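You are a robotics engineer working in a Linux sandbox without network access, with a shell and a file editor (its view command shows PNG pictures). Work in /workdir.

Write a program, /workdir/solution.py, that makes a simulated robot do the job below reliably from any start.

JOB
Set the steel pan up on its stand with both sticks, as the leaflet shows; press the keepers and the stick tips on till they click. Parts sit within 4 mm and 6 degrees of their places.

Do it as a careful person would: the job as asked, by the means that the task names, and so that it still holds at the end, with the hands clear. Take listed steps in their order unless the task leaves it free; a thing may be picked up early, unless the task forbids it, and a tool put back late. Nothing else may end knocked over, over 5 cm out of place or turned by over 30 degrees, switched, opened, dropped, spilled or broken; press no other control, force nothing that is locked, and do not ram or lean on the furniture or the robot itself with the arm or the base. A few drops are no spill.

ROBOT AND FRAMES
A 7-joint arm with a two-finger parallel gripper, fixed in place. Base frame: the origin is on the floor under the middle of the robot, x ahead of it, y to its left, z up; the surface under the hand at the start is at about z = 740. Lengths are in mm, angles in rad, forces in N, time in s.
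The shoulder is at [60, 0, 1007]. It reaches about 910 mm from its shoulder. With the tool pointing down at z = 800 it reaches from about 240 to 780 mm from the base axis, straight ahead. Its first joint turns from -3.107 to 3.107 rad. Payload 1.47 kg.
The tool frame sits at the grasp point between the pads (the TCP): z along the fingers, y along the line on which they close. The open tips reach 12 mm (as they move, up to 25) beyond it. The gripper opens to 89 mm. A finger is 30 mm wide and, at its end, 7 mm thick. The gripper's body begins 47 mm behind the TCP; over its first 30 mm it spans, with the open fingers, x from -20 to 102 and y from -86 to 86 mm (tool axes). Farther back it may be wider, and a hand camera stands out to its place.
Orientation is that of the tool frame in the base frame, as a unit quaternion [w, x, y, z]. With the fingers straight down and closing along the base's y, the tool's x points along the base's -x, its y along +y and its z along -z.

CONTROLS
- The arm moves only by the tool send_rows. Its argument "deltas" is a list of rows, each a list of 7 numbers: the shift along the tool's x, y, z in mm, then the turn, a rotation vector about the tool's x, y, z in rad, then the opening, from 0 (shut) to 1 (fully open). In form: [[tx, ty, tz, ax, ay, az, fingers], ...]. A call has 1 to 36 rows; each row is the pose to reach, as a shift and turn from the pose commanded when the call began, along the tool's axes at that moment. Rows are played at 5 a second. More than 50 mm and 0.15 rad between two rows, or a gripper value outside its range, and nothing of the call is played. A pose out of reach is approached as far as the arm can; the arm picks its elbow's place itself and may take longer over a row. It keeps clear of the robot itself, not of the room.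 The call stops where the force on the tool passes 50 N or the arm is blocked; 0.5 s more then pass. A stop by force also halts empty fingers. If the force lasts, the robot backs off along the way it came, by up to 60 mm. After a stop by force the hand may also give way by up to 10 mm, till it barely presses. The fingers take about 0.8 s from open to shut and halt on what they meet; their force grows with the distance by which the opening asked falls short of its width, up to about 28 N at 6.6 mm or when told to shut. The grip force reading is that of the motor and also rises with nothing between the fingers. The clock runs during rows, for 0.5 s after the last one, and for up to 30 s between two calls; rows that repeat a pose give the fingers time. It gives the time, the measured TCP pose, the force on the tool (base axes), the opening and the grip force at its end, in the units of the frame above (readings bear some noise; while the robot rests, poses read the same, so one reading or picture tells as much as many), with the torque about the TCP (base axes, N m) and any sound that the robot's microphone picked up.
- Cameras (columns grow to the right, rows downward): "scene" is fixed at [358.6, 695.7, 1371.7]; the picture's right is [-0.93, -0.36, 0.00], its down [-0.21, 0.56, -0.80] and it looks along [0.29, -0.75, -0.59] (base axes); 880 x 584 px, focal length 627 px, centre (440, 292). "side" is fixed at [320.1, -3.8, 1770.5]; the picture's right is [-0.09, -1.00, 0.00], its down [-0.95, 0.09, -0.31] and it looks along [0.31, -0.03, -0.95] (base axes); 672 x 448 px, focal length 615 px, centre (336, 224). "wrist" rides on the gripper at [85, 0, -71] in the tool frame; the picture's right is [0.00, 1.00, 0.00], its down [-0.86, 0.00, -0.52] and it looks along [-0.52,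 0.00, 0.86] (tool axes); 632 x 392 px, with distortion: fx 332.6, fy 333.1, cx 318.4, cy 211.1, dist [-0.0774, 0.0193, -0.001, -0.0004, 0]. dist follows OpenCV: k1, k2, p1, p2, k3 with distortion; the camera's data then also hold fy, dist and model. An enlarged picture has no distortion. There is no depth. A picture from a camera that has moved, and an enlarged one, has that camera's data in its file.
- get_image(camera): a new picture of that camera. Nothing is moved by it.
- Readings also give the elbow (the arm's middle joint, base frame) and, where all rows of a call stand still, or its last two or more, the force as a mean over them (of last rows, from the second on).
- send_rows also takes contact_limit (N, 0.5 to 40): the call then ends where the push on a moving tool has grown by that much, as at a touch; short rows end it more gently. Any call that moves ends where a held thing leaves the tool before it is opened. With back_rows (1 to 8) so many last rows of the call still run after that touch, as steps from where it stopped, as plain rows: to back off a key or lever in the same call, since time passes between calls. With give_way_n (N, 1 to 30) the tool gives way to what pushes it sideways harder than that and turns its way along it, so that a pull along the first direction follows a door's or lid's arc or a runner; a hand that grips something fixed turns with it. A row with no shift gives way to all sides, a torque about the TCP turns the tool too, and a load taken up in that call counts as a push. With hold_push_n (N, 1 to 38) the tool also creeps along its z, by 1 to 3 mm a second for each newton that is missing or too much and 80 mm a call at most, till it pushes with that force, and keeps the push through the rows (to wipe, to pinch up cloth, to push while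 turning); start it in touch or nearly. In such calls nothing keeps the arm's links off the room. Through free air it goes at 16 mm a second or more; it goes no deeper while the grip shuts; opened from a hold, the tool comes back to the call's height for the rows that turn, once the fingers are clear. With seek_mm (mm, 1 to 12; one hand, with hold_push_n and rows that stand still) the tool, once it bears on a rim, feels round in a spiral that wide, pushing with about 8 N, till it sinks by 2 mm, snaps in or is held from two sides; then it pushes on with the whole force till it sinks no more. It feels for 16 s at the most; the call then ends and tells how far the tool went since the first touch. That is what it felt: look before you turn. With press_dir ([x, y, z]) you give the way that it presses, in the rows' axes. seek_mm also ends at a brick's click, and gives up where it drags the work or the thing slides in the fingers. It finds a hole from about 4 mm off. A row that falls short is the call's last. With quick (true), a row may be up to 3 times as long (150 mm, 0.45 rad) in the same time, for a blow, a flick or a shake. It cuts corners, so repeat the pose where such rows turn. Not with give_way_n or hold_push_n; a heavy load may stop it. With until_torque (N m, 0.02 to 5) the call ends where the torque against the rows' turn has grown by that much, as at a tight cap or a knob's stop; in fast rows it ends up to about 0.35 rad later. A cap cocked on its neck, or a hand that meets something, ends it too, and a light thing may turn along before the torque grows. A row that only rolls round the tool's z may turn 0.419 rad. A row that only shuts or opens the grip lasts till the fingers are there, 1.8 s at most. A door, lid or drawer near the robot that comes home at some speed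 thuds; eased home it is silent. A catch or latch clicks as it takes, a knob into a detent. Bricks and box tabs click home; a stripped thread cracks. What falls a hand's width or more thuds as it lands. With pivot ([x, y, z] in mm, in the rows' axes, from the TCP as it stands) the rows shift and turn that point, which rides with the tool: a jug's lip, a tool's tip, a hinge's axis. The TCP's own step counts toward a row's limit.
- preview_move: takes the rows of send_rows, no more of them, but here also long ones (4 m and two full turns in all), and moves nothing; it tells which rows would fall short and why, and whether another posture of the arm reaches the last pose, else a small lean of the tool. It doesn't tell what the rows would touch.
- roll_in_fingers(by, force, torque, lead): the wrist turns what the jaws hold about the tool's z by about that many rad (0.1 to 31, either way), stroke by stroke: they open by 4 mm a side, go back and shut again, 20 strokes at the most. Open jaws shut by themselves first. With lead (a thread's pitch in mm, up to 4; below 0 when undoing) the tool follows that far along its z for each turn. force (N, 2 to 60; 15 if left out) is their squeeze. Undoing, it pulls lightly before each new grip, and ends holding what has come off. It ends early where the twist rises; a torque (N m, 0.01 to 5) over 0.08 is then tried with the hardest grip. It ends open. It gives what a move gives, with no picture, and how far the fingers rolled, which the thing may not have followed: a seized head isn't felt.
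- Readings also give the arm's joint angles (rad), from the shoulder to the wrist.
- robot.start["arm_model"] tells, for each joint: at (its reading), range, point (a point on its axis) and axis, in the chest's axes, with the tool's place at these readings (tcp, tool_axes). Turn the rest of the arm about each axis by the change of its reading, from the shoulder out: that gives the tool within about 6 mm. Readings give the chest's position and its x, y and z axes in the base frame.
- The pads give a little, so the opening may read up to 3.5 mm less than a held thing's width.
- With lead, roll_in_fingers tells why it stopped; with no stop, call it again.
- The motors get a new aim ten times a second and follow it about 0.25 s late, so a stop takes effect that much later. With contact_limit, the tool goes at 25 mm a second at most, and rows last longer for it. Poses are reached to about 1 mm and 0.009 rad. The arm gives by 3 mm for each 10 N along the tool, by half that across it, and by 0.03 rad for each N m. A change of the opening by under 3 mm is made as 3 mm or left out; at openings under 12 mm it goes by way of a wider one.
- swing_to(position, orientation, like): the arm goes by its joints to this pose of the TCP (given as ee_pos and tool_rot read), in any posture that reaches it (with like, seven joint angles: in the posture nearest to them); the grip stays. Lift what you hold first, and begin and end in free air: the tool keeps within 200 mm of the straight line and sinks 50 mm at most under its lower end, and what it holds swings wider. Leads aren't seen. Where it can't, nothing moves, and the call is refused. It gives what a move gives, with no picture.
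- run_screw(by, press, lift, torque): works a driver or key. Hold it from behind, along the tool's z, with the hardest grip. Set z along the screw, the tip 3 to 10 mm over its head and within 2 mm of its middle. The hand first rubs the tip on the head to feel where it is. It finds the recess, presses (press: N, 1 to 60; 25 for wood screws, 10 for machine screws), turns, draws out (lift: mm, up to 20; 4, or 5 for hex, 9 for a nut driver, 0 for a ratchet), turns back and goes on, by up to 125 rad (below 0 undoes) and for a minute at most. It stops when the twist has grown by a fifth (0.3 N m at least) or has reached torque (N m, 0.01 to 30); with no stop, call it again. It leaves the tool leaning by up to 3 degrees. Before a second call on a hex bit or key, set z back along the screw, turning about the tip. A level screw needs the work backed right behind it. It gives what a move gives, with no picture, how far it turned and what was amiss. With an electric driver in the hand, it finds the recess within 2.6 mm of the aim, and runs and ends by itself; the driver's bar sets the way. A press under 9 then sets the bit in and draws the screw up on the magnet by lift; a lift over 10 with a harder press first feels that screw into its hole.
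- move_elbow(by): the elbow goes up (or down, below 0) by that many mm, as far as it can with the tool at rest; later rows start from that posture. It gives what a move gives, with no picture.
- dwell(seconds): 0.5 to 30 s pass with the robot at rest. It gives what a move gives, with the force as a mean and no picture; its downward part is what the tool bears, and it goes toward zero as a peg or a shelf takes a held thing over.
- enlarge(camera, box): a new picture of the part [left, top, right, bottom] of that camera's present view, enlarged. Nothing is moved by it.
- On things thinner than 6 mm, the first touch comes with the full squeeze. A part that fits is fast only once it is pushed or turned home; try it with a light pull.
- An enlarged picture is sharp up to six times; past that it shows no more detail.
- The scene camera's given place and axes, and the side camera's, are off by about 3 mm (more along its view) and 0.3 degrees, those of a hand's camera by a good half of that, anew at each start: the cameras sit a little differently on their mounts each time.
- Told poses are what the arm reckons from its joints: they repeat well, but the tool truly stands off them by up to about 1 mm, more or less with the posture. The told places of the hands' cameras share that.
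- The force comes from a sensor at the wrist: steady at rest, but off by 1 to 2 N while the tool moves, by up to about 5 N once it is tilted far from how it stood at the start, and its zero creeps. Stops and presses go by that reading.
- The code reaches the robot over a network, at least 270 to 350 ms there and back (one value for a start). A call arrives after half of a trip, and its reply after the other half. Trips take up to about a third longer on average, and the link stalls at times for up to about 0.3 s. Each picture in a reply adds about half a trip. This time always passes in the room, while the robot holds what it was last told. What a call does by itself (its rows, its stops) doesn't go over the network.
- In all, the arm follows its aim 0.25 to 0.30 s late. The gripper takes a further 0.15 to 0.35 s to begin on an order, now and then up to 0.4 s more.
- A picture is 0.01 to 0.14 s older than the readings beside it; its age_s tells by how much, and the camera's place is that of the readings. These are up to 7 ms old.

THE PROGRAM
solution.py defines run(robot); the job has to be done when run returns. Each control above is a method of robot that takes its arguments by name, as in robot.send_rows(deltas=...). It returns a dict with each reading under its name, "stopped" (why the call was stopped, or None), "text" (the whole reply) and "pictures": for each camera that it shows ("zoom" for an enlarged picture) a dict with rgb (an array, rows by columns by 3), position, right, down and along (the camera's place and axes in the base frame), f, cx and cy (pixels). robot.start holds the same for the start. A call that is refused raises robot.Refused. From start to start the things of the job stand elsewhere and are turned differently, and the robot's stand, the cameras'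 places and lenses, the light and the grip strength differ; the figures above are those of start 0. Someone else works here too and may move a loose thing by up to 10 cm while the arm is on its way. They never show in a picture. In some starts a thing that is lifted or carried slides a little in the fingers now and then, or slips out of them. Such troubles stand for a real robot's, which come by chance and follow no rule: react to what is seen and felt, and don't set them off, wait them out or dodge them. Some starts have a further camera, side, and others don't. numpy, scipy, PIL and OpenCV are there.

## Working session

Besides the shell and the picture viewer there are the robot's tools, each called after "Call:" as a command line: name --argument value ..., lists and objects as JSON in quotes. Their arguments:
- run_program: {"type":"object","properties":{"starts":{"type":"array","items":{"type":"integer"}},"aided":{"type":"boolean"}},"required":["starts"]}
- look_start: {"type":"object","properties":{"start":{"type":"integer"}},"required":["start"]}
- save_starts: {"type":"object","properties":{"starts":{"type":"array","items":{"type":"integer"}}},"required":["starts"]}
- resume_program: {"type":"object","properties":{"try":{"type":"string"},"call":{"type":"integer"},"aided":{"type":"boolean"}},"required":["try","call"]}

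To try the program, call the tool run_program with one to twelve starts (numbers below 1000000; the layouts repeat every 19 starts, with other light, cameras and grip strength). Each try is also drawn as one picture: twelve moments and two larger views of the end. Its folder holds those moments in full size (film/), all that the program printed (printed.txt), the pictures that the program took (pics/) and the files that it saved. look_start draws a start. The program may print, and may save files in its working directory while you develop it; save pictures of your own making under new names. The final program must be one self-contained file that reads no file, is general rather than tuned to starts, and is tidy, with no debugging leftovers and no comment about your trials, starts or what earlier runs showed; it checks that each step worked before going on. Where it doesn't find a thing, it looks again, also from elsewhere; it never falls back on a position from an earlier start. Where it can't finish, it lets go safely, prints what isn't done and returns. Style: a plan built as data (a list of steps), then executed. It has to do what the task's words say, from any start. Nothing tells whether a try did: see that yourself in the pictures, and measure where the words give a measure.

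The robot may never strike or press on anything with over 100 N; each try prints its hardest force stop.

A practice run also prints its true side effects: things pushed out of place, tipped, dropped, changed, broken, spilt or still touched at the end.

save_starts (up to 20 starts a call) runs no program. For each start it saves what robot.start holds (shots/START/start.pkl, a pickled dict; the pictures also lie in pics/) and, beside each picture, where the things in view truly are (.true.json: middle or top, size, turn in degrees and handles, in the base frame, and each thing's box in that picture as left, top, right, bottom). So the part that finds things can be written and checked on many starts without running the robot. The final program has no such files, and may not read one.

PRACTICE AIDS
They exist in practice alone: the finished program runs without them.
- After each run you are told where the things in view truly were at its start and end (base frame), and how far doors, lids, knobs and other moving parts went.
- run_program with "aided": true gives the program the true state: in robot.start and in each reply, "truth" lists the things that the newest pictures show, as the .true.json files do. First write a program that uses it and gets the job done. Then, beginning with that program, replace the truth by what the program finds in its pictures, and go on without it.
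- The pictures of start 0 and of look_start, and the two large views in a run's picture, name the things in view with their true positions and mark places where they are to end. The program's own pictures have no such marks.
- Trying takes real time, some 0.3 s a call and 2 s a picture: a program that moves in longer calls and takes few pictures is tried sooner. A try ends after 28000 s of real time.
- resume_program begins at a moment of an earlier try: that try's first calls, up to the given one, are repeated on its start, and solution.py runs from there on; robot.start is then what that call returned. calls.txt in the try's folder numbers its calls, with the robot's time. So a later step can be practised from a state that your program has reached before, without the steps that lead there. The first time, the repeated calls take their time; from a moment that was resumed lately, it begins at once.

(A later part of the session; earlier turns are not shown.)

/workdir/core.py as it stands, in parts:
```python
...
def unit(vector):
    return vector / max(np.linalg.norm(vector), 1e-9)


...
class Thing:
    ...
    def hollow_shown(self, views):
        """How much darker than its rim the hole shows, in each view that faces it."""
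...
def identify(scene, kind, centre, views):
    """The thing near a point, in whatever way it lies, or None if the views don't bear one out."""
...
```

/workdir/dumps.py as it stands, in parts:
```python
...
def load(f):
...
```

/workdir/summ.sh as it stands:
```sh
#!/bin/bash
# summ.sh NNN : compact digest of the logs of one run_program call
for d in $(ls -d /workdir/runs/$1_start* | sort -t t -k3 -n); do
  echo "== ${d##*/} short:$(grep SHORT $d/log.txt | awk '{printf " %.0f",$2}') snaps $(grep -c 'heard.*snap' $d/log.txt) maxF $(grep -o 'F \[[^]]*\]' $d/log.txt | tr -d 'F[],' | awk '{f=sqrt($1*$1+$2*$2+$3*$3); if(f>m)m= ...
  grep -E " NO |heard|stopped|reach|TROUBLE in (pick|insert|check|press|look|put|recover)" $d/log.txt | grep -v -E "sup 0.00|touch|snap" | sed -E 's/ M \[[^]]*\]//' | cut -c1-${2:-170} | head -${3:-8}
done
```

```bash
cd /workdir; cat dumps.py dev.py inject.py inj.sh t_chain.py; cat /tmp/chain1.txt | wc -l; ./summ.sh 045 200 60 | head -120
```

```text
"""offline helpers: load the view dumps of a dev run"""
import pickle, sys, numpy as np, cv2
sys.dont_write_bytecode = True
import core as C
from core import *
np.set_printoptions(precision=2, suppress=True, linewidth=200)
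K = {k.name: k for k in (PLINTH_KIND, RACK_KIND, POST_KIND, BRACE_KIND, PAN_KIND, KEEPER_KIND, STICK_KIND, TIP_KIND)}
def load(f):
    d = pickle.load(open(f, 'rb')); s = Scene(None); s.table = d['table']
    s.things = [Thing(K[n], p, seat) for n, p, seat in d['things']]
    s.plinth = next((t for t in s.things if t.kind is PLINTH_KIND), None)
    s.ground = np.unpackbits(d['ground'])[:GRID.size // 2].reshape(GRID.shape[:2]) > 0
    vs = []
    for v in d['views']:
        o = View.__new__(View); o.__dict__.update({k: x for k, x in v.items() if k not in ('labels', 'im')})
        o.rgb = cv2.imdecode(v['rgb'], 1).astype(np.float32)
        o.covers = [(Shape(*fingers(o.opening).solids, knuckles(o.opening)[0]), inv(o.mount))]; vs.append(o)
    return s, vs, K[d['kind']], d.get('centre')
def crop(view, P, r, things=(), out=320, gain=1.3):
    c = view.project(P)[0]; px = r * view.focal[0] / np.linalg.norm(P - view.pose[:3, 3]); k = out / (2 * px)
    M = np.array([[k, 0, out / 2 - k * c[0]], [0, k, out / 2 - k * c[1]]])
    im = cv2.warpAffine(np.clip(view.rgb[..., ::-1] * gain, 0, 255).astype(np.uint8), M, (out, out), flags=cv2.INTER_CUBIC)
    for shape, pose in things:
        t = Trace(view, shape, inv(view.pose) @ pose, 1)
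        for p, a, w, pk, pl in zip(t.at, t.across, t.weight, t.peaks, t.places):
            d = np.array([-a[1], a[0]]) * w * 3; ok = (pk * (abs(pl) < 1.5)).max() > 0.3
            Q = lambda q: tuple(int(v) for v in np.rint((M @ [*q, 1]) * 16))
            cv2.line(im, Q(p - d), Q(p + d), (0, 255, 0) if ok else (255, 0, 255), 1, cv2.LINE_AA, 4)
    return im
def sheet(ims, name, cols=4):
    ims = ims + [np.zeros_like(ims[0])] * (-len(ims) % cols)
    cv2.imwrite(name, np.vstack([np.hstack(ims[i:i + cols]) for i in range(0, len(ims), cols)]))
def fit_dims(views, build, pose, p0, sig, psig=(1, 1, 1, .01, .01, .01)):
    """fit shape parameters and pose together"""
    p0 = np.array(p0, float); sig = np.r_[psig, sig]
    for rnd in range(4):
        def pts(x): return apply(pose @ twist(x[:6]), build(p0 + x[6:]).points)
        traces = [Trace(v, build(p0), inv(v.pose) @ pose, 3 if rnd == 0 else 1) for v in views]
        def off(x):
            P = pts(x); return np.concatenate([np.sum((t.view.project(P[t.ends[:, 0]] * (1 - t.share[:, None]) + P[t.ends[:, 1]] * t.share[:, None]) - t.at) * t.across, 1) for t in traces])
        J = np.array([off(d) / d.sum() for d in np.diag(sig * .02)]).T
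        st, sup = solve(traces, J, np.zeros(len(sig)), sig, rnd == 0)
        pose = pose @ twist(st[:6]); p0 = p0 + st[6:]
    return pose, p0, (sup > .3).mean()
import io
def state(f):
    class U(pickle.Unpickler):
        def persistent_load(s, k): return None if k == 'robot' else K[k[0]].grips[min(k[1], len(K[k[0]].grips) - 1)] if isinstance(k, tuple) else K.get(k) or getattr(C, k)
        def find_class(s, m, n): return getattr(C, n) if n in ('Thing', 'Move') else super().find_class(m, n)
    d = U(open(f, 'rb')).load(); w = Worker.__new__(Worker); w.__dict__.update(d); w.scene = Scene(None); w.scene.__dict__.update(d['_scene']); return w
def why(room, T):
    r = []
    if T[2, 2] > -0.45: r.append('tilt')
    if abs(T[2, 1]) > .65: r.append('roll')
    if apply(T, room.tips)[:, 2].min() < room.table - 1.5: r.append('table')
    if overreach(T) >= 6: r.append('far')
    if cramp(T) >= 1: r.append('cramp')
    return '+'.join(r) or 'g%.0f' % room.gap(T)
def tool(T): return '%s t%.0f j%s' % (T[:3, 3].round().astype(int), np.arccos(-T[2, 2].clip(-1, 1)) / DEG, np.round(wrist_joints(T), 1))


# ======== development hooks (not part of the final program)
import pickle, time, os
np.set_printoptions(precision=2, suppress=True, linewidth=220)
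_L = open('log.txt', 'w')
def log(*a): print(*a, file=_L, flush=True)
_S = dict(n=0, calls=0, pic=None, w=None)
def _wrap(cls, name, fn):
    old = getattr(cls, name); setattr(cls, name, lambda *a, **k: fn(old, *a, **k))
def _note(old, s, r):
    old(s, r); o = r['stopped']
    known = ('time_s', 'ee_pos', 'tool_rot', 'contact_force', 'wrist_torque', 'gripper_width', 'grip_force', 'joint angles', 'elbow', 'chest', 'mean force', 'stopped in', 'joints allow')
    extra = [l for l in r['text'].split('\n') if l and not l.startswith(known)]
    log('  mv %.0fs' % r['time_s'], r['ee_pos'], 'F', r['contact_force'], 'M', r['wrist_torque'], 'w', r['gripper_width'], r['grip_force'], 'j', s.joints[[0, 2, 4, 5, 6]].round(1), (o or '').replace("the force on the tool changed by as much as was asked; the commanded pose now lies on the row's line, as far along as the tool got", 'touch')[:200], extra or '')
    _S['t'] = r['time_s']
_wrap(Arm, 'note', _note)
def _look(old, s):
    v = old(s); _S['n'] += 1; v.n = _S['n']; return v
_wrap(Scene, 'look', _look)
def _overlay(view, things):
    im = np.clip(view.rgb[..., ::-1] * 1.3, 0, 255).astype(np.uint8)
    im = getattr(view, 'im', cv2.resize(im, None, fx=2, fy=2, interpolation=cv2.INTER_CUBIC)); view.im = im
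    for shape, T, others in things:
        t = Trace(view, shape, T, 1, others)
        for p, a, w, pk, pl in zip(t.at, t.across, t.weight, t.peaks, t.places):
            d = np.array([-a[1], a[0]]) * w * 2.5; ok = (pk * (abs(pl) < 1.5)).max() > 0.3
            P = lambda q: tuple(int(v) for v in np.rint(((q + .5) * 2 - .5) * 16))
            cv2.line(im, P(p - d), P(p + d), (0, 255, 0) if ok else (255, 0, 255), 1, cv2.LINE_AA, 4)
    cv2.putText(im, str(view.n), (8, 30), 0, 1, (255, 255, 255), 2)
    cv2.imwrite('o%03d.jpg' % view.n, im, [1, 80])
def _fit(old, s, thing, views, *a, **k):
    p, sup, merit = old(s, thing, views, *a, **k); d = untwist(inv(thing.pose) @ p); _S['fit'] = (d, sup); _S['col'] = -1
    if _S.get('ident'): _S['hyp'].append((p, sup, merit)); return p, sup, merit
    for v in views: _overlay(v, [(thing.kind.shape, inv(v.pose) @ p, [(o.kind.shape, inv(v.pose) @ o.pose) for o in s.things if o is not thing])])
    return p, sup, merit
_wrap(Scene, 'fit', _fit)
def _shows(old, *a, **k): _S['col'] = r = old(*a, **k); return r
_wrap(Scene, 'shows', _shows)
def _locate(old, s, thing, views, *a, **k):
    r = old(s, thing, views, *a, **k); d, sup = _S['fit']
    if len(views) < 3: log('  see', [v.n for v in views], thing.kind.name, 'OK' if r else 'NO', d[:3].round(1), (d[3:] / DEG).round(1), 'sup %.2f col %.2f' % (sup, _S['col']), 'at', thing.pose[:3, 3].round(1))
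    return r
_wrap(Scene, 'locate', _locate)
def _say(name):
    def f(old, s, *a, **k):
        log(name.upper(), *[getattr(x, 'name', '') for x in a], 'cpu %.0f' % time.process_time())
        try: return old(s, *a, **k)
        except Trouble as t: log('  TROUBLE in', name, t); raise
    return f
for _n in ('perform', 'pick', 'insert', 'recover', 'press', 'check', 'look_around', 'set_down', 'inspect', 'unwind'):
    if hasattr(Worker, _n): _wrap(Worker, _n, _say(_n))
def _tool(T): return '%s tilt %.0f cam %+.1f j %s over %.0f' % (T[:3, 3].round(), np.arccos(-T[2, 2].clip(-1, 1)) / DEG, T[2, 0], np.round(wrist_joints(T), 1), overreach(T))
def _choose(old, s, step, pl):
    m = old(s, step, pl); T = skewed(m.part.pose @ m.start_turn @ m.grip.pose, m.skew)
    E = (s.scene.plinth.pose @ step.seat if m.rest is None else m.rest) @ m.end_turn @ m.grip.pose
    log('  chose grip', step.kind.grips.index(m.grip), 'cost %.0f' % m.cost + (' SKEW %.0f' % (m.skew / DEG) if m.skew else ''), _tool(T), '-> seat' if m.rest is None else '-> REST up %s' % m.rest[2, :3].round(), _tool(E)); return m
_wrap(Worker, 'choose', _choose)
def _route(old, s, A, B, *a):
    r = old(s, A, B, *a); log('  route', [T[:3, 3].round().astype(int).tolist() for T in r], 'gap %.0f' % min(s.gap(T) for T in divide([A, *r], 18))); return r
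_wrap(Room, 'route', _route)

_KINDS = {k.name: k for k in (PLINTH_KIND, RACK_KIND, POST_KIND, BRACE_KIND, PAN_KIND, KEEPER_KIND, STICK_KIND, TIP_KIND)}
class _P(pickle.Pickler):
    def persistent_id(s, o):
        if isinstance(o, Kind): return o.name
        if o is Thing: return 'Thing'
        if o is Move: return 'Move'
        if isinstance(o, Grip): return next((k.name, k.grips.index(o)) for k in _KINDS.values() if o in k.grips)
        if o is _S['w'].arm.robot: return 'robot'
def _dump(w, tag):
    _S['w'] = w; n = _S['calls']
    with open('state%03d.pkl' % n, 'wb') as f: _P(f).dump(dict(w.__dict__, arm=None, scene=None, _scene=dict(w.scene.__dict__, arm=None), _opening=w.arm.opening))
    log('STATE', n, tag)
def _load(robot, data):
    import io
    class U(pickle.Unpickler):
        def persistent_load(s, k): return robot if k == 'robot' else _KINDS[k[0]].grips[k[1]] if isinstance(k, tuple) else _KINDS.get(k) or globals()[k]
        def find_class(s, m, n): return globals()[n] if n in ('Thing', 'Move') else super().find_class(m, n)
    d = U(io.BytesIO(data)).load(); w = Worker(robot)
    w.scene.__dict__.update(d.pop('_scene'), arm=w.arm); w.arm.opening = d.pop('_opening'); w.__dict__.update(d, arm=w.arm, scene=w.scene)
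    return w
class _Count:
    def __init__(s, r): s.r = r
    def __getattr__(s, n):
        a = getattr(s.r, n)
        if n in ('start', 'Refused') or not callable(a): return a
        def f(*x, **k): _S['calls'] += 1; return a(*x, **k)
        return f
_wrap(Arm, '__init__', lambda old, s, r: old(s, _Count(r)))
def _dumper(name):
    def f(old, s, *a, **k):
        try: _dump(s, name)
        except Exception as e: log('no dump', e)
        return old(s, *a, **k)
    return f
for _n in ('perform', 'insert', 'recover'):
    if hasattr(Worker, _n): _wrap(Worker, _n, _dumper(_n))

def _play(old, s, poses, **k):
    r = old(s, poses, **k)
    if not r: log('  err', untwist(inv(shift(*poses[-1][:3, 3])) @ s.pose @ inv(shift(*-poses[-1][:3, 3]) @ poses[-1]))[:3].round(1), (untwist(inv(poses[-1]) @ s.pose)[3:] / DEG).round(2))
    return r
_wrap(Arm, 'play', _play)
def _lower(old, s, *a):
    r = old(s, *a); log('  SHORT %.1f' % r); return r
_wrap(Worker, 'lower', _lower)
def _push(old, s, home):
    r = old(s, home); log('  PUSHED', r, '%.1f' % (s.arm.pose - home)[2, 3]); return r
_wrap(Worker, 'push_on', _push)
def _pack(scene, views): return dict(things=[(t.kind.name, t.pose, t.seat) for t in scene.things], table=scene.table, ground=np.packbits(scene.ground),
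    views=[dict(v.__dict__, rgb=cv2.imencode('.png', v.rgb.astype(np.uint8))[1], covers=None, im=None, labels=None) for v in views])
_identify, _patches = identify, patches
def identify(scene, kind, centre, views):
    pickle.dump(dict(_pack(scene, views), kind=kind.name, centre=centre), open('ident%03d.pkl' % views[0].n, 'wb'))
    _S['ident'], _S['hyp'] = True, []; t0 = time.process_time()
    t = _identify(scene, kind, centre, views); _S['ident'] = False
    log('  IDENT', [v.n for v in views], kind.name, 'near', centre.round(), '->', t and (t.middle.round(1), 'up', t.pose[2, :3].round(2), 'z axis', t.pose[:3, 2].round(2)), '%.1fs' % (time.process_time() - t0),
        ' '.join('%.2f/%.0f' % h[1:] for h in _S['hyp'][1::2]))
    if t:
        for v in views: _overlay(v, [(kind.shape, inv(v.pose) @ t.pose, [(o.kind.shape, inv(v.pose) @ o.pose) for o in scene.things])])
    return t
def patches(scene, kind, views):
    pickle.dump(dict(_pack(scene, views), kind=kind.name), open('patch%03d_%s.pkl' % (views[-1].n, kind.name[-3:]), 'wb'))
    r = list(_patches(scene, kind, views)); log('  PATCHES', kind.name, [c.round().tolist() for c in r]); return r
def _sits(old, s, step, part):
    r = old(s, step, part); m = untwist(inv(s.scene.seated(part, step.seat)) @ part.pose)
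    if np.linalg.norm(m[:3]) < 30: log('  SITS', step.name, r, m[:3].round(1), (m[3:] / DEG).round(1))
    return r
_wrap(Worker, 'sits', _sits)

def _sight(old, s, view):
    _S['ident'], _S['hyp'] = True, []; g = s.grasp
    old(s, view); _S['ident'] = False; p = s.move.part
    log('  HELD', view.n, p.kind.name, ' '.join('%.2f/%.0f' % h[1:] for h in _S['hyp'][:4]), 'SLID %s' % untwist(s.grasp @ inv(g)).round(2) if g is not s.grasp else '')
    _overlay(view, [(p.kind.shape, inv(view.pose) @ p.pose, [])])
_wrap(Worker, 'sight_part', _sight)

def _wayup(old, s, T, rise):
    r = old(s, T, rise)
    if np.linalg.norm((r[1] - r[0])[:3, 3]) > 1: log('  DRAWN', (r[1] - r[0])[:3, 3].round())
    return r
_wrap(Room, 'way_up', _wayup)


# ---- development only: let parts go in mid-air to practise the recovery
WANT = '@WANT@'.split(',')
_I = dict(left=None, rng=None, done=set(), truth={})
def _inote(old, s, r):
    old(s, r)
_ofind = Scene.look
def _ilook(old, s):
    rob = s.arm.robot
    class Tap:
        def get_image(_, **k):
            r = rob.get_image(**k); _I['last'] = r.get('truth') or []; return r
    s.arm.robot = Tap()
    try: return old(s)
    finally: s.arm.robot = rob
_wrap(Scene, 'look', _ilook)
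_NM = {'fork post': 'fork post', 'stick': 'pan stick', 'brace': 'brace', 'pan': 'steel pan', 'keeper': 'keeper', 'stick tip': 'stick tip'}
def _iinspect(old, s, kind, centre):
    r = old(s, kind, centre)
    try: log('  TRUTH', [(t['centre'], t['tilt']) for t in _I['last'] if t['name'].endswith(_NM[kind.name])])
    except Exception as e: log('  TRUTH?', e, str(_I['last'])[:300])
    return r
_wrap(Worker, 'inspect', _iinspect)
def _iinsert(old, s, step):
    if _I['rng'] is None:
        _I['rng'] = rng = np.random.default_rng(int(abs(s.scene.plinth.pose[0, 3]) * 1e4))
        _I['steps'] = [rng.choice([p.name for p in PLAN if p.name.endswith(w)]) for w in WANT]; log('WILL DROP', _I['steps'])
    if step.name in _I['steps']:
        _I['steps'].remove(step.name); _I['left'] = int(_I['rng'].integers(1, 24))
    try: return old(s, step)
    finally: _I['left'] = None
_wrap(Worker, 'insert', _iinsert)
def _iplay(old, s, poses, **k):
    n = _I['left']
    if n is None or k: return old(s, poses, **k)
    if n > len(poses) and poses[-1][2, 3] and len(poses) > 6 and _I.get('front') != id(s):
        n = _I['left'] = max(1, len(poses) - int(_I['rng'].integers(0, 6)))
    if n > len(poses): return old(s, poses)
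    _I['left'] = None; keep = s.opening; poses = (list(poses) + [poses[-1]] * 3)[:n + 2]; n = max(0, n - 2)
    rows = [[*untwist(inv(s.aim) @ T).tolist(), (keep if i < n else s.width + 12) / FULL_OPENING] for i, T in enumerate(poses)]
    r = s.robot.send_rows(deltas=rows); s.note(r); s.aim = s.pose; log('DROPPED at', s.pose[:3, 3].round()); print('(let go at', s.pose[:3, 3].round(), ')')
    s.opening = s.width + 12; old(s, [s.aim] * 2); s.opening = keep; old(s, [s.aim] * 2)
    return 'dropped'
_wrap(Arm, 'play', _iplay)
sed "s/@WANT@/$1/" /workdir/inject.py > /tmp/inj.py; bash /workdir/build.sh /tmp/inj.py
"""simulate whole recovery chains for random landings"""
import os; os.environ['OMP_NUM_THREADS'] = os.environ['OPENBLAS_NUM_THREADS'] = '1'
import sys; A = sys.argv[1:]; sys.argv = ['x', '1']
from t_mc import *
cv2.setNumThreads(1)
def chain(sc, step, part):
    w = Worker.__new__(Worker); w.scene = sc; w.move = None; P = Planner(sc); out = []; k = step.kind; home = sc.plinth.pose @ step.seat
    for _ in range(6):
        m = P.next_move(part, home, step.depth, []); P.tried.append(m.grip)
        if not np.isfinite(m.cost): return out + ['NOTAKE' if all(np.isinf(t.cost) for t in P.takes(part, [0]) + P.takes(part, SKEWS)) else 'DEAD']
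        keep = part.pose; part.pose = part.pose @ m.start_turn; room = w.room(m.opening); near = 48 if part.racked else 28; tag = 'g%d%s' % (k.grips.index(m.grip), 's' * bool(m.skew))
        above = w.above(m, near) if hasattr(w, 'above') else max(m.tool @ shift(z=-near - 45), shift(z=45) @ m.tool @ shift(z=-near), key=lambda T: min(room.gap(T), 4))
        try: w.room(89).route(SURVEY[1], pulled_in(above, 2 * overreach(above)))
        except Trouble: out.append(tag + ':NOWAY-IN'); part.pose = keep; continue
        w.move, w.hold = m, inv(m.grip.pose); r = w.room(m.grip.width); up = shift(z=LIFT + k.sag) @ m.tool if part.racked else r.way_up(m.tool, LIFT + k.sag)[-1]; w.move = None
        end = (home if m.rest is None else m.rest) @ m.end_turn
        try: r.route(up, shift(z=k.sag + (step.depth + HOVER if m.rest is None else LIFT)) @ end @ m.grip.pose, sc.clearance(r.points))
        except Trouble: out.append(tag + ':NOWAY-OUT'); part.pose = keep; continue
        out.append(tag + ('' if m.rest is None else '>' + 'FEU'[np.abs(end[2, :3]).argmax()]))
        if m.rest is None: return out
        part.pose = shift(z=-1) @ end
    return out + ['LOOP']
def one(s):
    for sc, step, part, loc in cases(s, int(A[0]), int(A[1])):
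        if part.pose[2, 2] > .9 and part.kind in RACK_SEATS: continue
        d = dict(things=[(t.kind.name, t.pose.copy(), t.seat) for t in sc.things], part=sc.things.index(part), table=sc.table, clutter=sc.clutter, ground=np.packbits(sc.ground), step=step.name)
        mid, up = part.middle, part.pose[2, :3]; t0 = time.time(); r = chain(sc, step, part); name = '/tmp/ch_%d_%d_%d.pkl' % (s, mid[0], mid[1]); pickle.dump(d, open(name, 'wb'))
        print(name[8:-4], step.name, 'FEU'[np.abs(up).argmax()], 'z%.0f' % mid[2], '%.0fs' % (time.time() - t0), *r, flush=True)
if __name__ == '__main__': Pool(2).map(one, range(20, 32), 1)
25
== 045_start201 short: 1 -0 0 -1 0 0 -1 0 11 9 snaps 4 maxF 5
  mv 43s [649.2, 154.1, 982.1] F [0.1, 1.0, 0.1] w 0.0 22.6 j [ 0.2  0.1 -0.1  0.9  0.3] stopped in row 8: the held thing left the tool; the commanded pose is now the measured one ['heard: thud']
  TROUBLE in insert the fork post has left the fingers
  mv 350s [567.5, 147.7, 914.6] F [-0.1, -0.4, -0.5] w 45.4 0.0 j [ 0.4 -0.1  0.   1.  -1.3]  ['heard: thud']
  TROUBLE in insert the keeper has left the fingers
  see [59] keeper NO [ 1.5 -1.  -0. ] [-0.   0.   0.1] sup 0.04 col -1.00 at [568.  199.2 739.8]
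  TROUBLE in pick the keeper is not where it was
  TROUBLE in insert the stick has left the fingers
  mv 1419s [439.2, -21.9, 984.7] F [-0.2, 0.1, 0.3] w 0.0 21.3 j [-0.3 -0.   0.6  1.2  0.9] stopped in row 11: the held thing left the tool; the commanded pose is now the measured one ['heard: thud']
  TROUBLE in insert the stick has left the fingers
  mv 1539s [591.2, 227.6, 768.2] F [-0.2, 0.5, 0.0] w 18.0 3.8 j [-0.4  1.  -0.9  1.   0.4] stopped in row 1: the held thing left the tool; the commanded pose is now the measured one 
  TROUBLE in insert the stick tip has left the fingers
== 045_start205 short: -1 -2 -2 -0 1 0 -0 -0 10 11 snaps 4 maxF 5
  mv 267s [517.7, 118.7, 933.4] F [-0.2, -0.3, 0.0] w 45.2 0.1 j [-0.8  1.1 -0.1  1.  -1.2]  ['heard: thud']
  TROUBLE in insert the keeper has left the fingers
  TROUBLE in insert the stick has left the fingers
  mv 632s [482.2, -153.4, 946.3] F [0.7, -0.4, 0.0] w 30.0 0.0 j [-0.2 -0.1  0.   1.  -0.5]  ['heard: thud']
  TROUBLE in insert the stick tip has left the fingers
== 045_start206 short: -0 -0 -1 1 2 12 11 11 11 11 11 11 11 10 12 11 11 11 11 11 11 11 11 11 11 11 11 12 12 1 -0 1 11 13 snaps 4 maxF 5
  mv 262s [583.2, 116.4, 961.6] F [0.1, -0.1, -0.9] w 44.1 0.2 j [-0.5  0.8 -0.2  1.2 -1.3]  ['heard: thud']
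  TROUBLE in insert the keeper has left the fingers
  see [56] plinth NO [ 0.  -0.  -0.1] [ 0. -0. -0.] sup 0.38 col -1.00 at [603.3 -13.3 740. ]
  TROUBLE in insert the left keeper doesn't go in
  TROUBLE in insert the left keeper doesn't go in
  see [104] fork post NO [-0.1 -0.   0. ] [-0.  -0.3  0. ] sup 0.46 col -1.00 at [592.2  98.2 760. ]
  see [106] fork post NO [-0.  0. -0.] [-0. -0.  0.] sup 0.54 col -1.00 at [592.2  98.2 760. ]
  see [108] fork post NO [-0.1 -0.   0. ] [ 0.1 -0.9  0.1] sup 0.87 col 0.00 at [592.2  98.2 760. ]
  see [110] fork post NO [-0.1  0.   0. ] [-0.  -0.8 -0. ] sup 0.75 col 0.00 at [592.2  98.2 760. ]
  see [111] fork post NO [-0.1  0.   0. ] [-0.1 -0.3 -0. ] sup 0.85 col 0.00 at [592.2  98.2 760. ]
  see [112] fork post NO [-0.  0. -0.] [-0. -0.  0.] sup 0.33 col -1.00 at [592.2  98.2 760. ]
  see [113] fork post NO [ 0.  0. -0.] [-0.1 -0.1 -0. ] sup 0.56 col 0.00 at [592.2  98.2 760. ]
  see [114] plinth NO [ 0.2  0.  -0. ] [-0.  0. -0.] sup 0.30 col -1.00 at [603.4 -13.2 740. ]
  see [115] fork post NO [-0.1  0.   0. ] [-0.  -0.8 -0.1] sup 0.88 col 0.00 at [592.2  98.2 760. ]
  see [116] fork post NO [-0.1  0.   0. ] [-0.1 -0.4 -0. ] sup 0.85 col 0.00 at [592.2  98.2 760. ]
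  see [118] plinth NO [-0.7  0.1  0. ] [-0. -0. -0.] sup 0.34 col -1.00 at [603.4 -13.2 740. ]
  see [119] fork post NO [-0.  0.  0.] [-0.1 -0.1  0.1] sup 0.53 col -1.00 at [592.2  98.2 760. ]
  see [120] plinth NO [ 0.4  0.1 -0. ] [-0.  0. -0.] sup 0.34 col -1.00 at [603.4 -13.2 740. ]
  TROUBLE in insert the left keeper doesn't go in
  see [136] fork post NO [-0.  0.  0.] [-0.  -0.1 -0. ] sup 0.52 col -1.00 at [592.1  98.2 760. ]
  see [138] fork post NO [-0.1  0.   0. ] [-0.1 -0.3 -0.2] sup 0.62 col 0.04 at [592.1  98.2 760. ]
  see [139] fork post NO [ 0.  0. -0.] [-0.   0.1 -0. ] sup 0.27 col -1.00 at [592.1  98.2 760. ]
  see [140] fork post NO [-0.  0. -0.] [-0.1 -0.1  0. ] sup 0.58 col 0.00 at [592.1  98.2 760. ]
  see [142] fork post NO [-0.  0.  0.] [-0.1 -0.2  0. ] sup 0.53 col -1.00 at [592.1  98.2 760. ]
  see [146] fork post NO [-0.  0.  0.] [-0.  -0.1 -0. ] sup 0.53 col -1.00 at [592.1  98.2 760. ]
  see [148] fork post NO [-0.  0. -0.] [-0.1 -0.1  0. ] sup 0.54 col -1.00 at [592.1  98.2 760. ]
  see [149] fork post NO [-0.  0.  0.] [-0.2 -0.2 -0. ] sup 0.53 col -1.00 at [592.1  98.2 760. ]
  see [150] fork post NO [-0.1 -0.   0. ] [-0.1 -0.6  0. ] sup 0.84 col 0.00 at [592.1  98.2 760. ]
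  TROUBLE in insert the left keeper doesn't go in
  mv 1168s [573.3, 173.9, 960.9] F [-1.2, -0.3, -0.9] w 21.7 0.0 j [-0.3  0.7 -0.2  1.   0.6]  ['heard: thud']
  TROUBLE in insert the stick has left the fingers
  TROUBLE in insert the stick tip has left the fingers
  see [237] stick NO [-0.   0.1 -0. ] [-0.1 -0.  -0. ] sup 0.50 col -1.00 at [551.  128.1 760. ]
== 045_start207 short: -1 snaps 0 maxF 1
  mv 80s [631.5, 132.2, 990.7] F [-0.3, 0.5, -0.1] w 0.0 21.2 j [ 0.4 -0.1 -0.2  0.5  0.5] stopped in row 13: the held thing left the tool; the commanded pose is now the measured one ['heard: thud']
  TROUBLE in insert the fork post has left the fingers
== 045_start208 short: -1 -1 -1 1 0 0 1 -1 12 11 snaps 4 maxF 5
  TROUBLE in insert the keeper has left the fingers
  mv 358s [469.2, -26.3, 966.3] F [0.2, 0.4, -0.1] w 21.6 0.0 j [-0.6  0.4  0.2  1.  -0.6]  ['heard: thud, thud']
  TROUBLE in insert the stick has left the fingers
  mv 447s [457.2, -93.6, 886.8] F [0.8, 0.1, 0.4] w 0.0 22.4 j [-0.7  0.4  0.   0.7  0.7] stopped in row 14: the held thing left the tool; the commanded pose is now the measured one 
  TROUBLE in insert the stick has left the fingers
  TROUBLE in pick there is no clear way
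  TROUBLE in pick there is no clear way
  mv 846s [541.2, 155.7, 947.3] F [0.3, 0.6, 0.6] w 29.5 0.0 j [ 0.   0.3 -0.1  1.1  0.5]  ['heard: thud']
  TROUBLE in insert the stick tip has left the fingers
  mv 930s [584.2, 208.4, 770.3] F [0.4, 0.7, 0.5] w 18.0 2.1 j [ 0.5  0.   1.4  0.1 -1.5] stopped in row 2: the held thing left the tool; the commanded pose is now the measured one 
== 045_start209 short: -2 -2 -2 -0 -2 -0 -1 -0 14 7 snaps 4 maxF 6
  mv 206s [443.9, 42.7, 896.4] F [0.3, -0.3, -0.3] w 45.1 0.2 j [ 0.   0.1  0.   0.9 -0. ]  ['heard: thud']
  TROUBLE in insert the keeper has left the fingers
  TROUBLE in insert the stick has left the fingers
  mv 704s [549.2, 99.2, 947.6] F [0.6, -0.3, 0.3] w 29.3 0.0 j [-0.5  0.7 -0.1  1.1  0.7]  ['heard: thud']
  TROUBLE in insert the stick tip has left the fingers
  see [114] stick NO [-0.1  0.  -0. ] [-0.  -0.2 -0. ] sup 0.50 col -1.00 at [552.3  98.  760. ]
  see [115] stick NO [-0.1 -0.  -0. ] [ 0.  -0.1  0. ] sup 0.55 col -1.00 at [552.5  97.6 760. ]
  see [116] stick NO [-0.1 -0.  -0. ] [ 0.  -0.1  0. ] sup 0.52 col -1.00 at [552.6  97.7 760. ]
```

```bash
cd /workdir; cat /tmp/crop.py; cat t_shade.py; ls runs | tail -5; ls runs/045_start206 | head -30; grep -n "IDENT\|TRUTH\|chose" runs/045_start206/log.txt 2>/dev/null | head -40
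```

```text
import sys, pickle, cv2, numpy as np
sys.path.insert(0,'/workdir'); import core as C
rows=[]
for f in sys.argv[1:]:
    d=pickle.load(open(f,'rb')); row=[]
    for vd in d['views']:
        v=C.View.__new__(C.View); v.__dict__.update({k:x for k,x in vd.items() if x is not None}); v.rgb=cv2.imdecode(vd['rgb'],1)
        p=v.project(d['centre'])[0].astype(int); im=cv2.copyMakeBorder(v.rgb,60,60,60,60,0)[p[1]+5:p[1]+115,p[0]+5:p[0]+115]
        im=(255*(im[...,::-1]/255.)**0.5).astype(np.uint8)
        row.append(cv2.resize(im,None,fx=3,fy=3,interpolation=cv2.INTER_CUBIC))
    rows.append(np.hstack(row+[np.zeros_like(row[0])]*(4-len(row))))
cv2.imwrite('/tmp/a.png',np.vstack(rows))
from dumps import *
import glob
from multiprocessing import Pool
def one(f):
    s,vs,k,c=load(f)
    if not k.hollow: return
    t=identify(s,k,c,vs)
    if not t or t.pose[2,2]>.9: return
    m=k.shape.middle; o=Thing(k,t.pose@shift(*m)@turn(x=np.pi)@shift(*-m))
    o.pose,sup,mer=s.fit(o,vs,[1.5]*3+[.09]*3,4.5,shift(*o.middle))
    F=lambda t:'%.2f'%max(t.hollow_shown(vs),default=np.nan)
    return '%s %s %s|%s'%(f[5:-4],k.name[-3:],F(t),F(o))
print('; '.join(filter(None,Pool(2).map(one,sorted(glob.glob('runs/0[234]*/ident*.pkl'))))))
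045_start205
045_start206
045_start207
045_start208
045_start209
calls.txt
film
film.png
ident041.pkl
ident068.pkl
ident093.pkl
ident125.pkl
ident155.pkl
ident167.pkl
ident187.pkl
ident199.pkl
ident219.pkl
ident231.pkl
log.txt
o003.jpg
o004.jpg
o005.jpg
o006.jpg
o007.jpg
o008.jpg
o009.jpg
o010.jpg
o011.jpg
o012.jpg
o013.jpg
o014.jpg
o015.jpg
o016.jpg
o017.jpg
o018.jpg
17:  chose grip 1 cost 10 [682. 340. 906.] tilt 7 cam +0.1 j [0.1 1.2 0.6] over 0 -> seat [ 614. -125.  913.] tilt 7 cam +0.1 j [0.1 0.9 0.4] over 0
58:  chose grip 3 cost 17 [682. 399. 906.] tilt 21 cam +0.4 j [0.3 0.9 0.8] over 0 -> seat [590.  98. 914.] tilt 21 cam +0.4 j [0.1 0.5 0.1] over 0
98:  chose grip 0 cost 17 [721. -87. 770.] tilt 27 cam +0.5 j [0.6 1.  1.9] over 0 -> seat [601.  11. 822.] tilt 27 cam +0.5 j [0.5 1.  2.1] over 0
156:  chose grip 0 cost 3 [ 569. -386.  832.] tilt 0 cam +0.0 j [0.  1.  0.5] over 0 -> seat [ 590. -106.  910.] tilt 0 cam +0.0 j [0.  1.  0.3] over 0
203:  chose grip 0 cost 22 [518. 207. 767.] tilt 0 cam +0.0 j [0.  0.6 0.8] over 0 -> seat [ 614. -125.  942.] tilt 0 cam +0.0 j [0.  1.1 1.3] over 0
271:  chose grip 0 cost 17 [569. 371. 768.] tilt 0 cam -0.0 j [0.  0.9 0.6] over 0 -> seat [591.  98. 942.] tilt 0 cam +0.0 j [0.  1.1 1.5] over 0
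330:  IDENT [41, 42, 43, 44] keeper near [588. 184. 760.] -> (array([586.9, 182.9, 751.4]), 'up', array([-1., -0., -0.]), 'z axis', array([-0.57,  0.82, -0.  ])) 1.6s 0.98/89 1.00/81 0.71/17 0.79/32 0.37/-24 0.64/22 0.55/-4 0.34/-27
331:  TRUTH [([586.0, 182.0, 751.0], 90), ([615.0, -125.0, 923.0], 0)]
347:  chose grip 5 cost 179 [576. 198. 769.] tilt 35 cam +0.6 j [0.9 0.8 2.2] over 0 -> seat [590. 116. 942.] tilt 55 cam -0.8 j [0.8 1.6 0.9] over 0
512:  IDENT [68, 69, 70, 71] keeper near [588. 184. 759.] -> (array([586.1, 182.6, 751.4]), 'up', array([-1., -0., -0.]), 'z axis', array([-0.56,  0.83, -0.  ])) 1.4s 0.97/87 0.98/79 0.80/31 0.71/16 0.60/17 0.56/16
513:  TRUTH [([586.0, 182.0, 751.0], 90), ([615.0, -125.0, 923.0], 0)]
529:  chose grip 5 cost 181 [575. 198. 769.] tilt 35 cam +0.6 j [0.9 0.9 2.2] over 0 -> seat [590. 116. 942.] tilt 55 cam -0.8 j [0.8 1.6 0.9] over 0
682:  IDENT [93, 94, 95, 96] keeper near [587. 184. 760.] -> (array([585. , 182.2, 751.4]), 'up', array([-1., -0., -0.]), 'z axis', array([-0.56,  0.83, -0.  ])) 1.5s 0.98/87 1.00/81 0.80/30 0.77/24 0.63/20 0.54/10
683:  TRUTH [([585.0, 182.0, 751.0], 90), ([615.0, -125.0, 923.0], 0)]
699:  chose grip 4 cost 184 [574. 198. 769.] tilt 35 cam -0.6 j [0.9 0.9 1. ] over 0 -> seat [594.  80. 942.] tilt 55 cam +0.8 j [0.9 1.5 2.2] over 0
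879:  IDENT [125, 126, 127, 128] keeper near [586. 184. 759.] -> (array([584.9, 182.9, 751.4]), 'up', array([-1., -0., -0.]), 'z axis', array([-0.56,  0.83, -0.  ])) 1.8s 0.96/84 0.98/77 0.80/36 0.71/18 0.56/9 0.54/10 0.37/-22 0.42/-15
880:  TRUTH [([584.0, 182.0, 751.0], 90), ([614.0, -125.0, 923.0], 0)]
896:  chose grip 4 cost 185 [574. 198. 769.] tilt 35 cam -0.6 j [0.9 0.9 1. ] over 0 -> seat [594.  80. 942.] tilt 55 cam +0.8 j [0.9 1.5 2.2] over 0
1066:  IDENT [155, 156, 157, 158] keeper near [586. 184. 759.] -> (array([584.6, 183. , 751.4]), 'up', array([-1., -0.,  0.]), 'z axis', array([ 0.57, -0.82,  0.  ])) 1.6s 0.99/79 1.00/81 0.53/-7 0.55/-14 0.61/17 0.50/-10
1067:  TRUTH [([584.0, 183.0, 751.0], 90), ([614.0, -125.0, 923.0], 0)]
1083:  chose grip 9 cost 554 [574. 198. 769.] tilt 35 cam -0.6 j [0.9 0.8 1. ] over 0 -> REST up [-1.  0.  0.] [475. 201. 770.] tilt 35 cam -0.6 j [1.1 0.7 0.9] over 0
1125:  IDENT [167, 168, 169, 170] keeper near [475. 220. 751.] -> (array([475.9, 218.7, 751.4]), 'up', array([-1.,  0.,  0.]), 'z axis', array([0.01, 1.  , 0.  ])) 1.8s 0.94/104 0.97/128 0.57/-38 0.54/9 0.48/-10 0.27/-64 0.25/-63 0.21/-121
1126:  TRUTH [([476.0, 219.0, 751.0], 90), ([614.0, -125.0, 923.0], 0)]
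1129:  chose grip 3 cost 282 [476. 240. 767.] tilt 55 cam +0.8 j [0.6 1.6 2.6] over 0 -> seat [591. 114. 944.] tilt 35 cam -0.6 j [0.6 1.4 1. ] over 0
1189:  chose grip 1 cost 10 [676. 220. 877.] tilt 8 cam +0.1 j [0.  0.9 0.2] over 0 -> seat [ 579. -166.  885.] tilt 8 cam +0.1 j [0.2 0.8 1.1] over 0
1229:  chose grip 1 cost 8 [679. 275. 877.] tilt 8 cam +0.1 j [0.  1.  0.1] over 0 -> seat [549. 130. 885.] tilt 8 cam +0.1 j [0.1 0.8 0.8] over 0
1287:  IDENT [187, 188, 189, 190] stick near [441. 165. 747.] -> (array([465.4, 191.6, 745. ]), 'up', array([-1.,  0.,  0.]), 'z axis', array([-0.7 , -0.72,  0.  ])) 0.9s 0.97/128 0.95/124 0.24/-19 0.26/-55
1288:  TRUTH [([465.0, 192.0, 745.0], 90), ([580.0, -164.0, 828.0], 0)]
1304:  chose grip 13 cost 522 [465. 191. 766.] tilt 0 cam +0.0 j [0.  0.5 0.4] over 0 -> REST up [-1.  0.  0.] [445. 265. 767.] tilt 0 cam +0.0 j [0.  0.5 1.7] over 0
1345:  IDENT [199, 200, 201, 202] stick near [446. 266. 745.] -> (array([446. , 265.1, 745. ]), 'up', array([-1., -0.,  0.]), 'z axis', array([-0.5 ,  0.87,  0.  ])) 0.8s 0.98/127 0.98/128 0.22/-69 0.15/-67
1346:  TRUTH [([446.0, 265.0, 745.0], 90), ([580.0, -164.0, 828.0], 0)]
1349:  chose grip 8 cost 162 [439. 277. 770.] tilt 35 cam -0.6 j [0.7 1.  0.7] over 0 -> seat [532. 146. 841.] tilt 55 cam +0.8 j [1.4 0.9 2.4] over 0
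1389:  chose grip 0 cost 10 [574. 223. 768.] tilt 0 cam +0.0 j [0.  0.7 0.1] over 0 -> seat [ 579. -166.  907.] tilt 0 cam +0.0 j [0.  1.  0.7] over 0
1456:  chose grip 0 cost 15 [712. 167. 768.] tilt 0 cam +0.0 j [0.  1.  1.3] over 0 -> seat [550. 130. 907.] tilt 0 cam +0.0 j [0.  1.  0.9] over 0
1514:  IDENT [219, 220, 221, 222] stick tip near [667. 108. 756.] -> (array([668.7, 110.3, 749.5]), 'up', array([-1., -0.,  0.]), 'z axis', array([-0.06,  1.  ,  0.  ])) 1.4s 1.00/36 0.89/16 0.71/9 0.98/37 0.65/10 0.73/21
1515:  TRUTH [([668.0, 110.0, 749.0], 87), ([580.0, -164.0, 889.0], 1)]
1531:  chose grip 23 cost 668 [683. 111. 765.] tilt 15 cam -0.3 j [0.  1.4 0.1] over 0 -> REST up [-1.  0.  0.] [488. 227. 766.] tilt 15 cam -0.3 j [0. 1. 0.] over 0
1574:  IDENT [231, 232, 233, 234] stick tip near [475. 220. 749.] -> (array([474.5, 219.1, 749.5]), 'up', array([-1.,  0.,  0.]), 'z axis', array([-0.49,  0.87,  0.  ])) 1.5s 1.00/77 0.85/50 0.55/-22 0.47/-18 0.40/-18 0.49/-2
1575:  TRUTH [([474.0, 219.0, 749.0], 87), ([580.0, -164.0, 889.0], 0)]
1578:  chose grip 3 cost 167 [472. 223. 770.] tilt 35 cam -0.6 j [0.8 0.9 0.8] over 0 -> seat [539. 147. 894.] tilt 55 cam +0.8 j [1.1 1.2 2.3] over 0
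```

```bash
cd /workdir; python3 /tmp/crop.py runs/045_start206/ident041.pkl runs/045_start206/ident167.pkl; python3 - <<'E'
from dumps import *
for n in ('041','167'):
    s,vs,k,c=load(f'runs/045_start206/ident{n}.pkl')
    t=identify(s,k,c,vs)
    print(n,t.pose[:3,2],[ (round(float(unit((t.pose-v.pose)[:3,3])@t.pose[:3,2]),2), v.pose[:3,2].round(2)) for v in vs], t.hollow_shown(vs))
E
```

```text
041 [-0.57  0.82 -0.  ] [(0.0, array([-0.45, -0.26, -0.85])), (-0.48, array([ 0.45, -0.26, -0.85])), (0.11, array([ 0.51,  0.53, -0.67])), (0.06, array([ 0.12,  0.2 , -0.97]))] []
167 [0.01 1.   0.  ] [(-0.32, array([-0.44, -0.25, -0.86])), (0.47, array([-0.  ,  0.52, -0.85])), (-0.32, array([ 0.45, -0.26, -0.85])), (-0.57, array([ 0.  , -0.52, -0.86]))] [np.float32(0.877156)]
```

View /tmp/a.png

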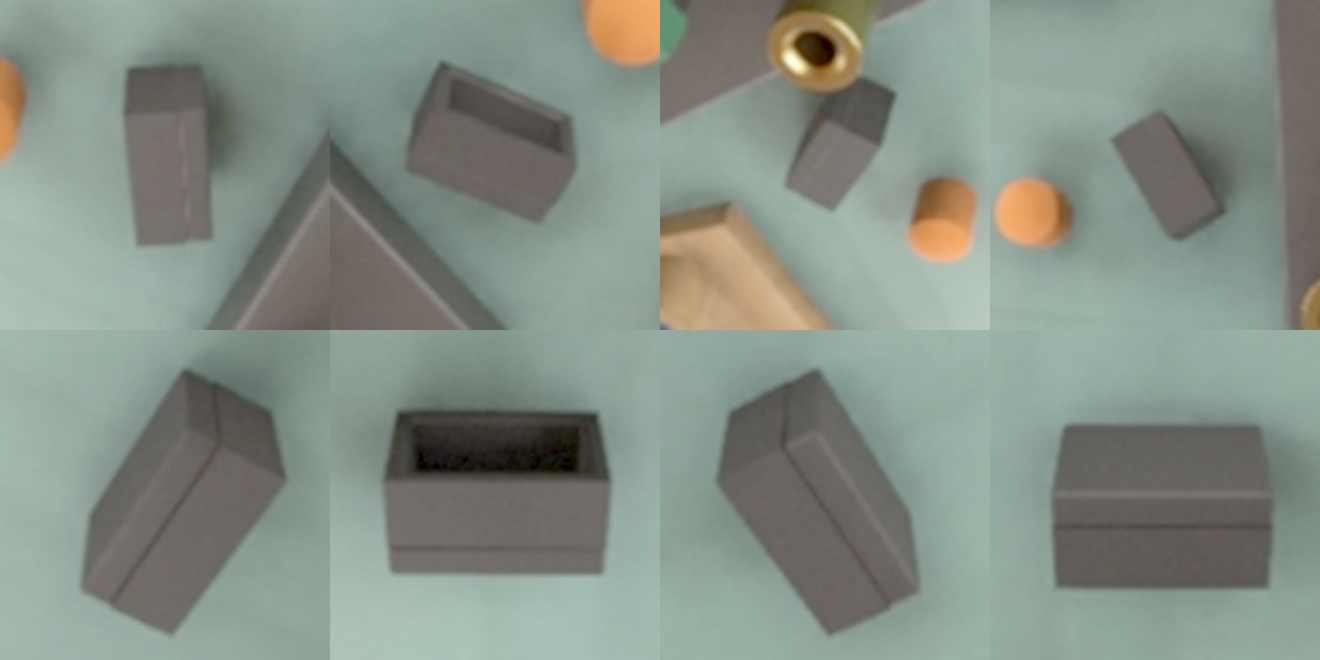

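```bash
cd /workdir; time python3 t_shade.py; cat /tmp/chain1.txt | tail -n +18
```

```text
021_start14/ident091 tip 0.63|0.10; 033_start3/ident032 per 1.52|nan; 033_start3/ident044 per 0.77|0.05; 033_start3/ident067 per 0.81|0.05; 034_start33/ident067 tip 1.52|nan; 037_start63/ident042 per 0.51|0.03; 042_start90/ident077 tip nan|-0.04; 043_start1006/ident062 tip 0.82|-0.05; 044_start200/ident114 tip 0.66|-0.01; 044_start201/ident033 per 1.58|nan; 044_start201/ident045 per 0.25|nan; 044_start201/ident111 tip 0.63|-0.02; 044_start202/ident047 per 1.48|nan; 044_start202/ident075 per 1.53|nan; 044_start202/ident084 per 1.67|nan; 044_start202/ident096 per 0.32|0.14; 044_start202/ident137 tip nan|-0.03; 044_start202/ident158 tip nan|-0.01; 044_start202/ident170 tip nan|-0.02; 044_start203/ident036 per 0.60|0.10; 044_start204/ident033 per 1.74|nan; 044_start204/ident051 per 1.18|0.02; 044_start204/ident075 per 1.62|nan; 044_start204/ident087 per nan|0.04; 044_start204/ident140 tip 1.16|-0.02; 044_start206/ident037 per 0.45|0.12; 044_start206/ident049 per 1.76|nan; 044_start206/ident056 per 0.78|0.05; 044_start206/ident242 per 0.81|0.04; 044_start206/ident280 per 0.78|0.05; 044_start206/ident315 per 0.89|0.03; 044_start207/ident032 per 0.94|nan; 044_start207/ident107 tip nan|-0.09; 044_start207/ident120 tip nan|0.10; 044_start207/ident137 tip nan|-0.07; 045_start206/ident041 per nan|0.22; 045_start206/ident068 per nan|0.20; 045_start206/ident093 per nan|0.15; 045_start206/ident125 per nan|0.22; 045_start206/ident155 per 0.46|nan; 045_start206/ident167 per 0.88|0.01; 045_start206/ident219 tip 0.92|-0.04; 045_start206/ident231 tip 0.93|-0.04; 045_start208/ident123 tip 0.82|-0.03; 045_start209/ident032 per 1.56|nan; 045_start209/ident044 per 0.23|nan; 045_start209/ident096 tip 1.70|nan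; 045_start209/ident108 tip 0.42|-0.01
21_551_130 left keeper U z768 11s g15>U g0
20_577_209 left keeper E z756 21s g18>E g15>U g0
20_478_180 left keeper F z751 1s g4
21_682_52 right stick F z745 7s g15>F g9
20_507_261 left keeper F z751 1s g51
20_493_-196 right stick F z745 1s g8
20_597_129 right stick F z764 2s g9
21_661_136 right stick F z745 4s g16>F g8
21_707_38 right stick F z745 7s g12>F g9
20_669_98 right stick F z745 8s g15>F g9
20_498_150 left stick F z745 16s g15:NOWAY-IN g15:NOWAY-IN g19>F g9
21_552_161 left stick F z745 19s g8:NOWAY-IN g8:NOWAY-IN g8:NOWAY-IN g8:NOWAY-IN g8:NOWAY-IN g8:NOWAY-IN LOOP
20_625_155 left stick F z745 9s g16>F g9
21_619_153 left stick F z745 6s g15>F g9
21_464_200 left stick F z745 1s g9
20_585_212 left stick F z745 4s g16>F g9
20_657_172 right stick tip U z750 2s g0
21_558_176 right stick tip F z750 7s g6>F g4
20_501_189 right stick tip F z750 9s g8>F g4
21_609_-228 right stick tip U z750 60s g9>F g3:NOWAY-IN g3:NOWAY-IN g4:NOWAY-IN g4:NOWAY-IN g4:NOWAY-IN LOOP
21_541_-116 right stick tip F z769 5s g3
20_569_119 right stick tip U z770 65s g9>F g3:NOWAY-IN g3:NOWAY-IN g3:NOWAY-IN g4:NOWAY-IN g4:NOWAY-IN LOOP
21_429_39 left stick tip U z750 19s g9>F g3
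21_427_43 left stick tip U z750 19s g9>F g3
21_572_245 left stick tip U z750 4s g0
22_561_177 left fork post F z748 2s g12
20_514_209 left stick tip F z750 58s g3:NOWAY-IN g3:NOWAY-IN g3:NOWAY-IN g3:NOWAY-IN g4:NOWAY-IN g4:NOWAY-IN LOOP
20_542_197 left stick tip U z750 4s g0
22_662_216 left fork post E z753 17s g45>E g31
22_573_-58 brace U z766 1s g0
22_610_-99 brace U z766 5s g1>U g0
22_799_-92 brace U z746 4s g0s>U g0
22_477_62 right keeper U z748 2s g14
20_457_159 left stick tip U z750 18s g9>F g3
23_631_-27 right fork post F z768 2s g13
22_553_241 right keeper U z748 26s g9>F g5
23_684_230 left fork post F z748 16s g19>F g13
23_636_216 left fork post F z748 2s g13
23_771_26 brace U z746 1s g0
23_616_-68 brace U z766 2s g0
23_598_-66 brace U z766 2s g0
23_614_328 right keeper U z748 3s g0
22_533_-136 right keeper U z768 33s g10s>F g4
22_636_188 left keeper U z748 3s g0
23_499_156 right keeper E z756 28s g16>U g0
22_626_240 left keeper F z751 29s g9>F g5
23_530_227 right keeper F z751 30s g54>F g5
23_701_59 left keeper U z748 69s g35:NOWAY-IN g35:NOWAY-IN g27:NOWAY-IN g27:NOWAY-IN g27:NOWAY-IN g35:NOWAY-IN LOOP
23_572_370 left keeper U z748 33s g9>F g5
23_552_93 left keeper U z768 25s g3s>U g0
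23_459_-161 right stick F z745 7s g15>F g9
23_648_-142 right stick F z745 30s g7:NOWAY-OUT g7:NOWAY-OUT g9:NOWAY-OUT g9:NOWAY-OUT g8:NOWAY-OUT g8:NOWAY-OUT LOOP
real	7m0.414s
user	7m18.872s
sys	0m6.337s
```

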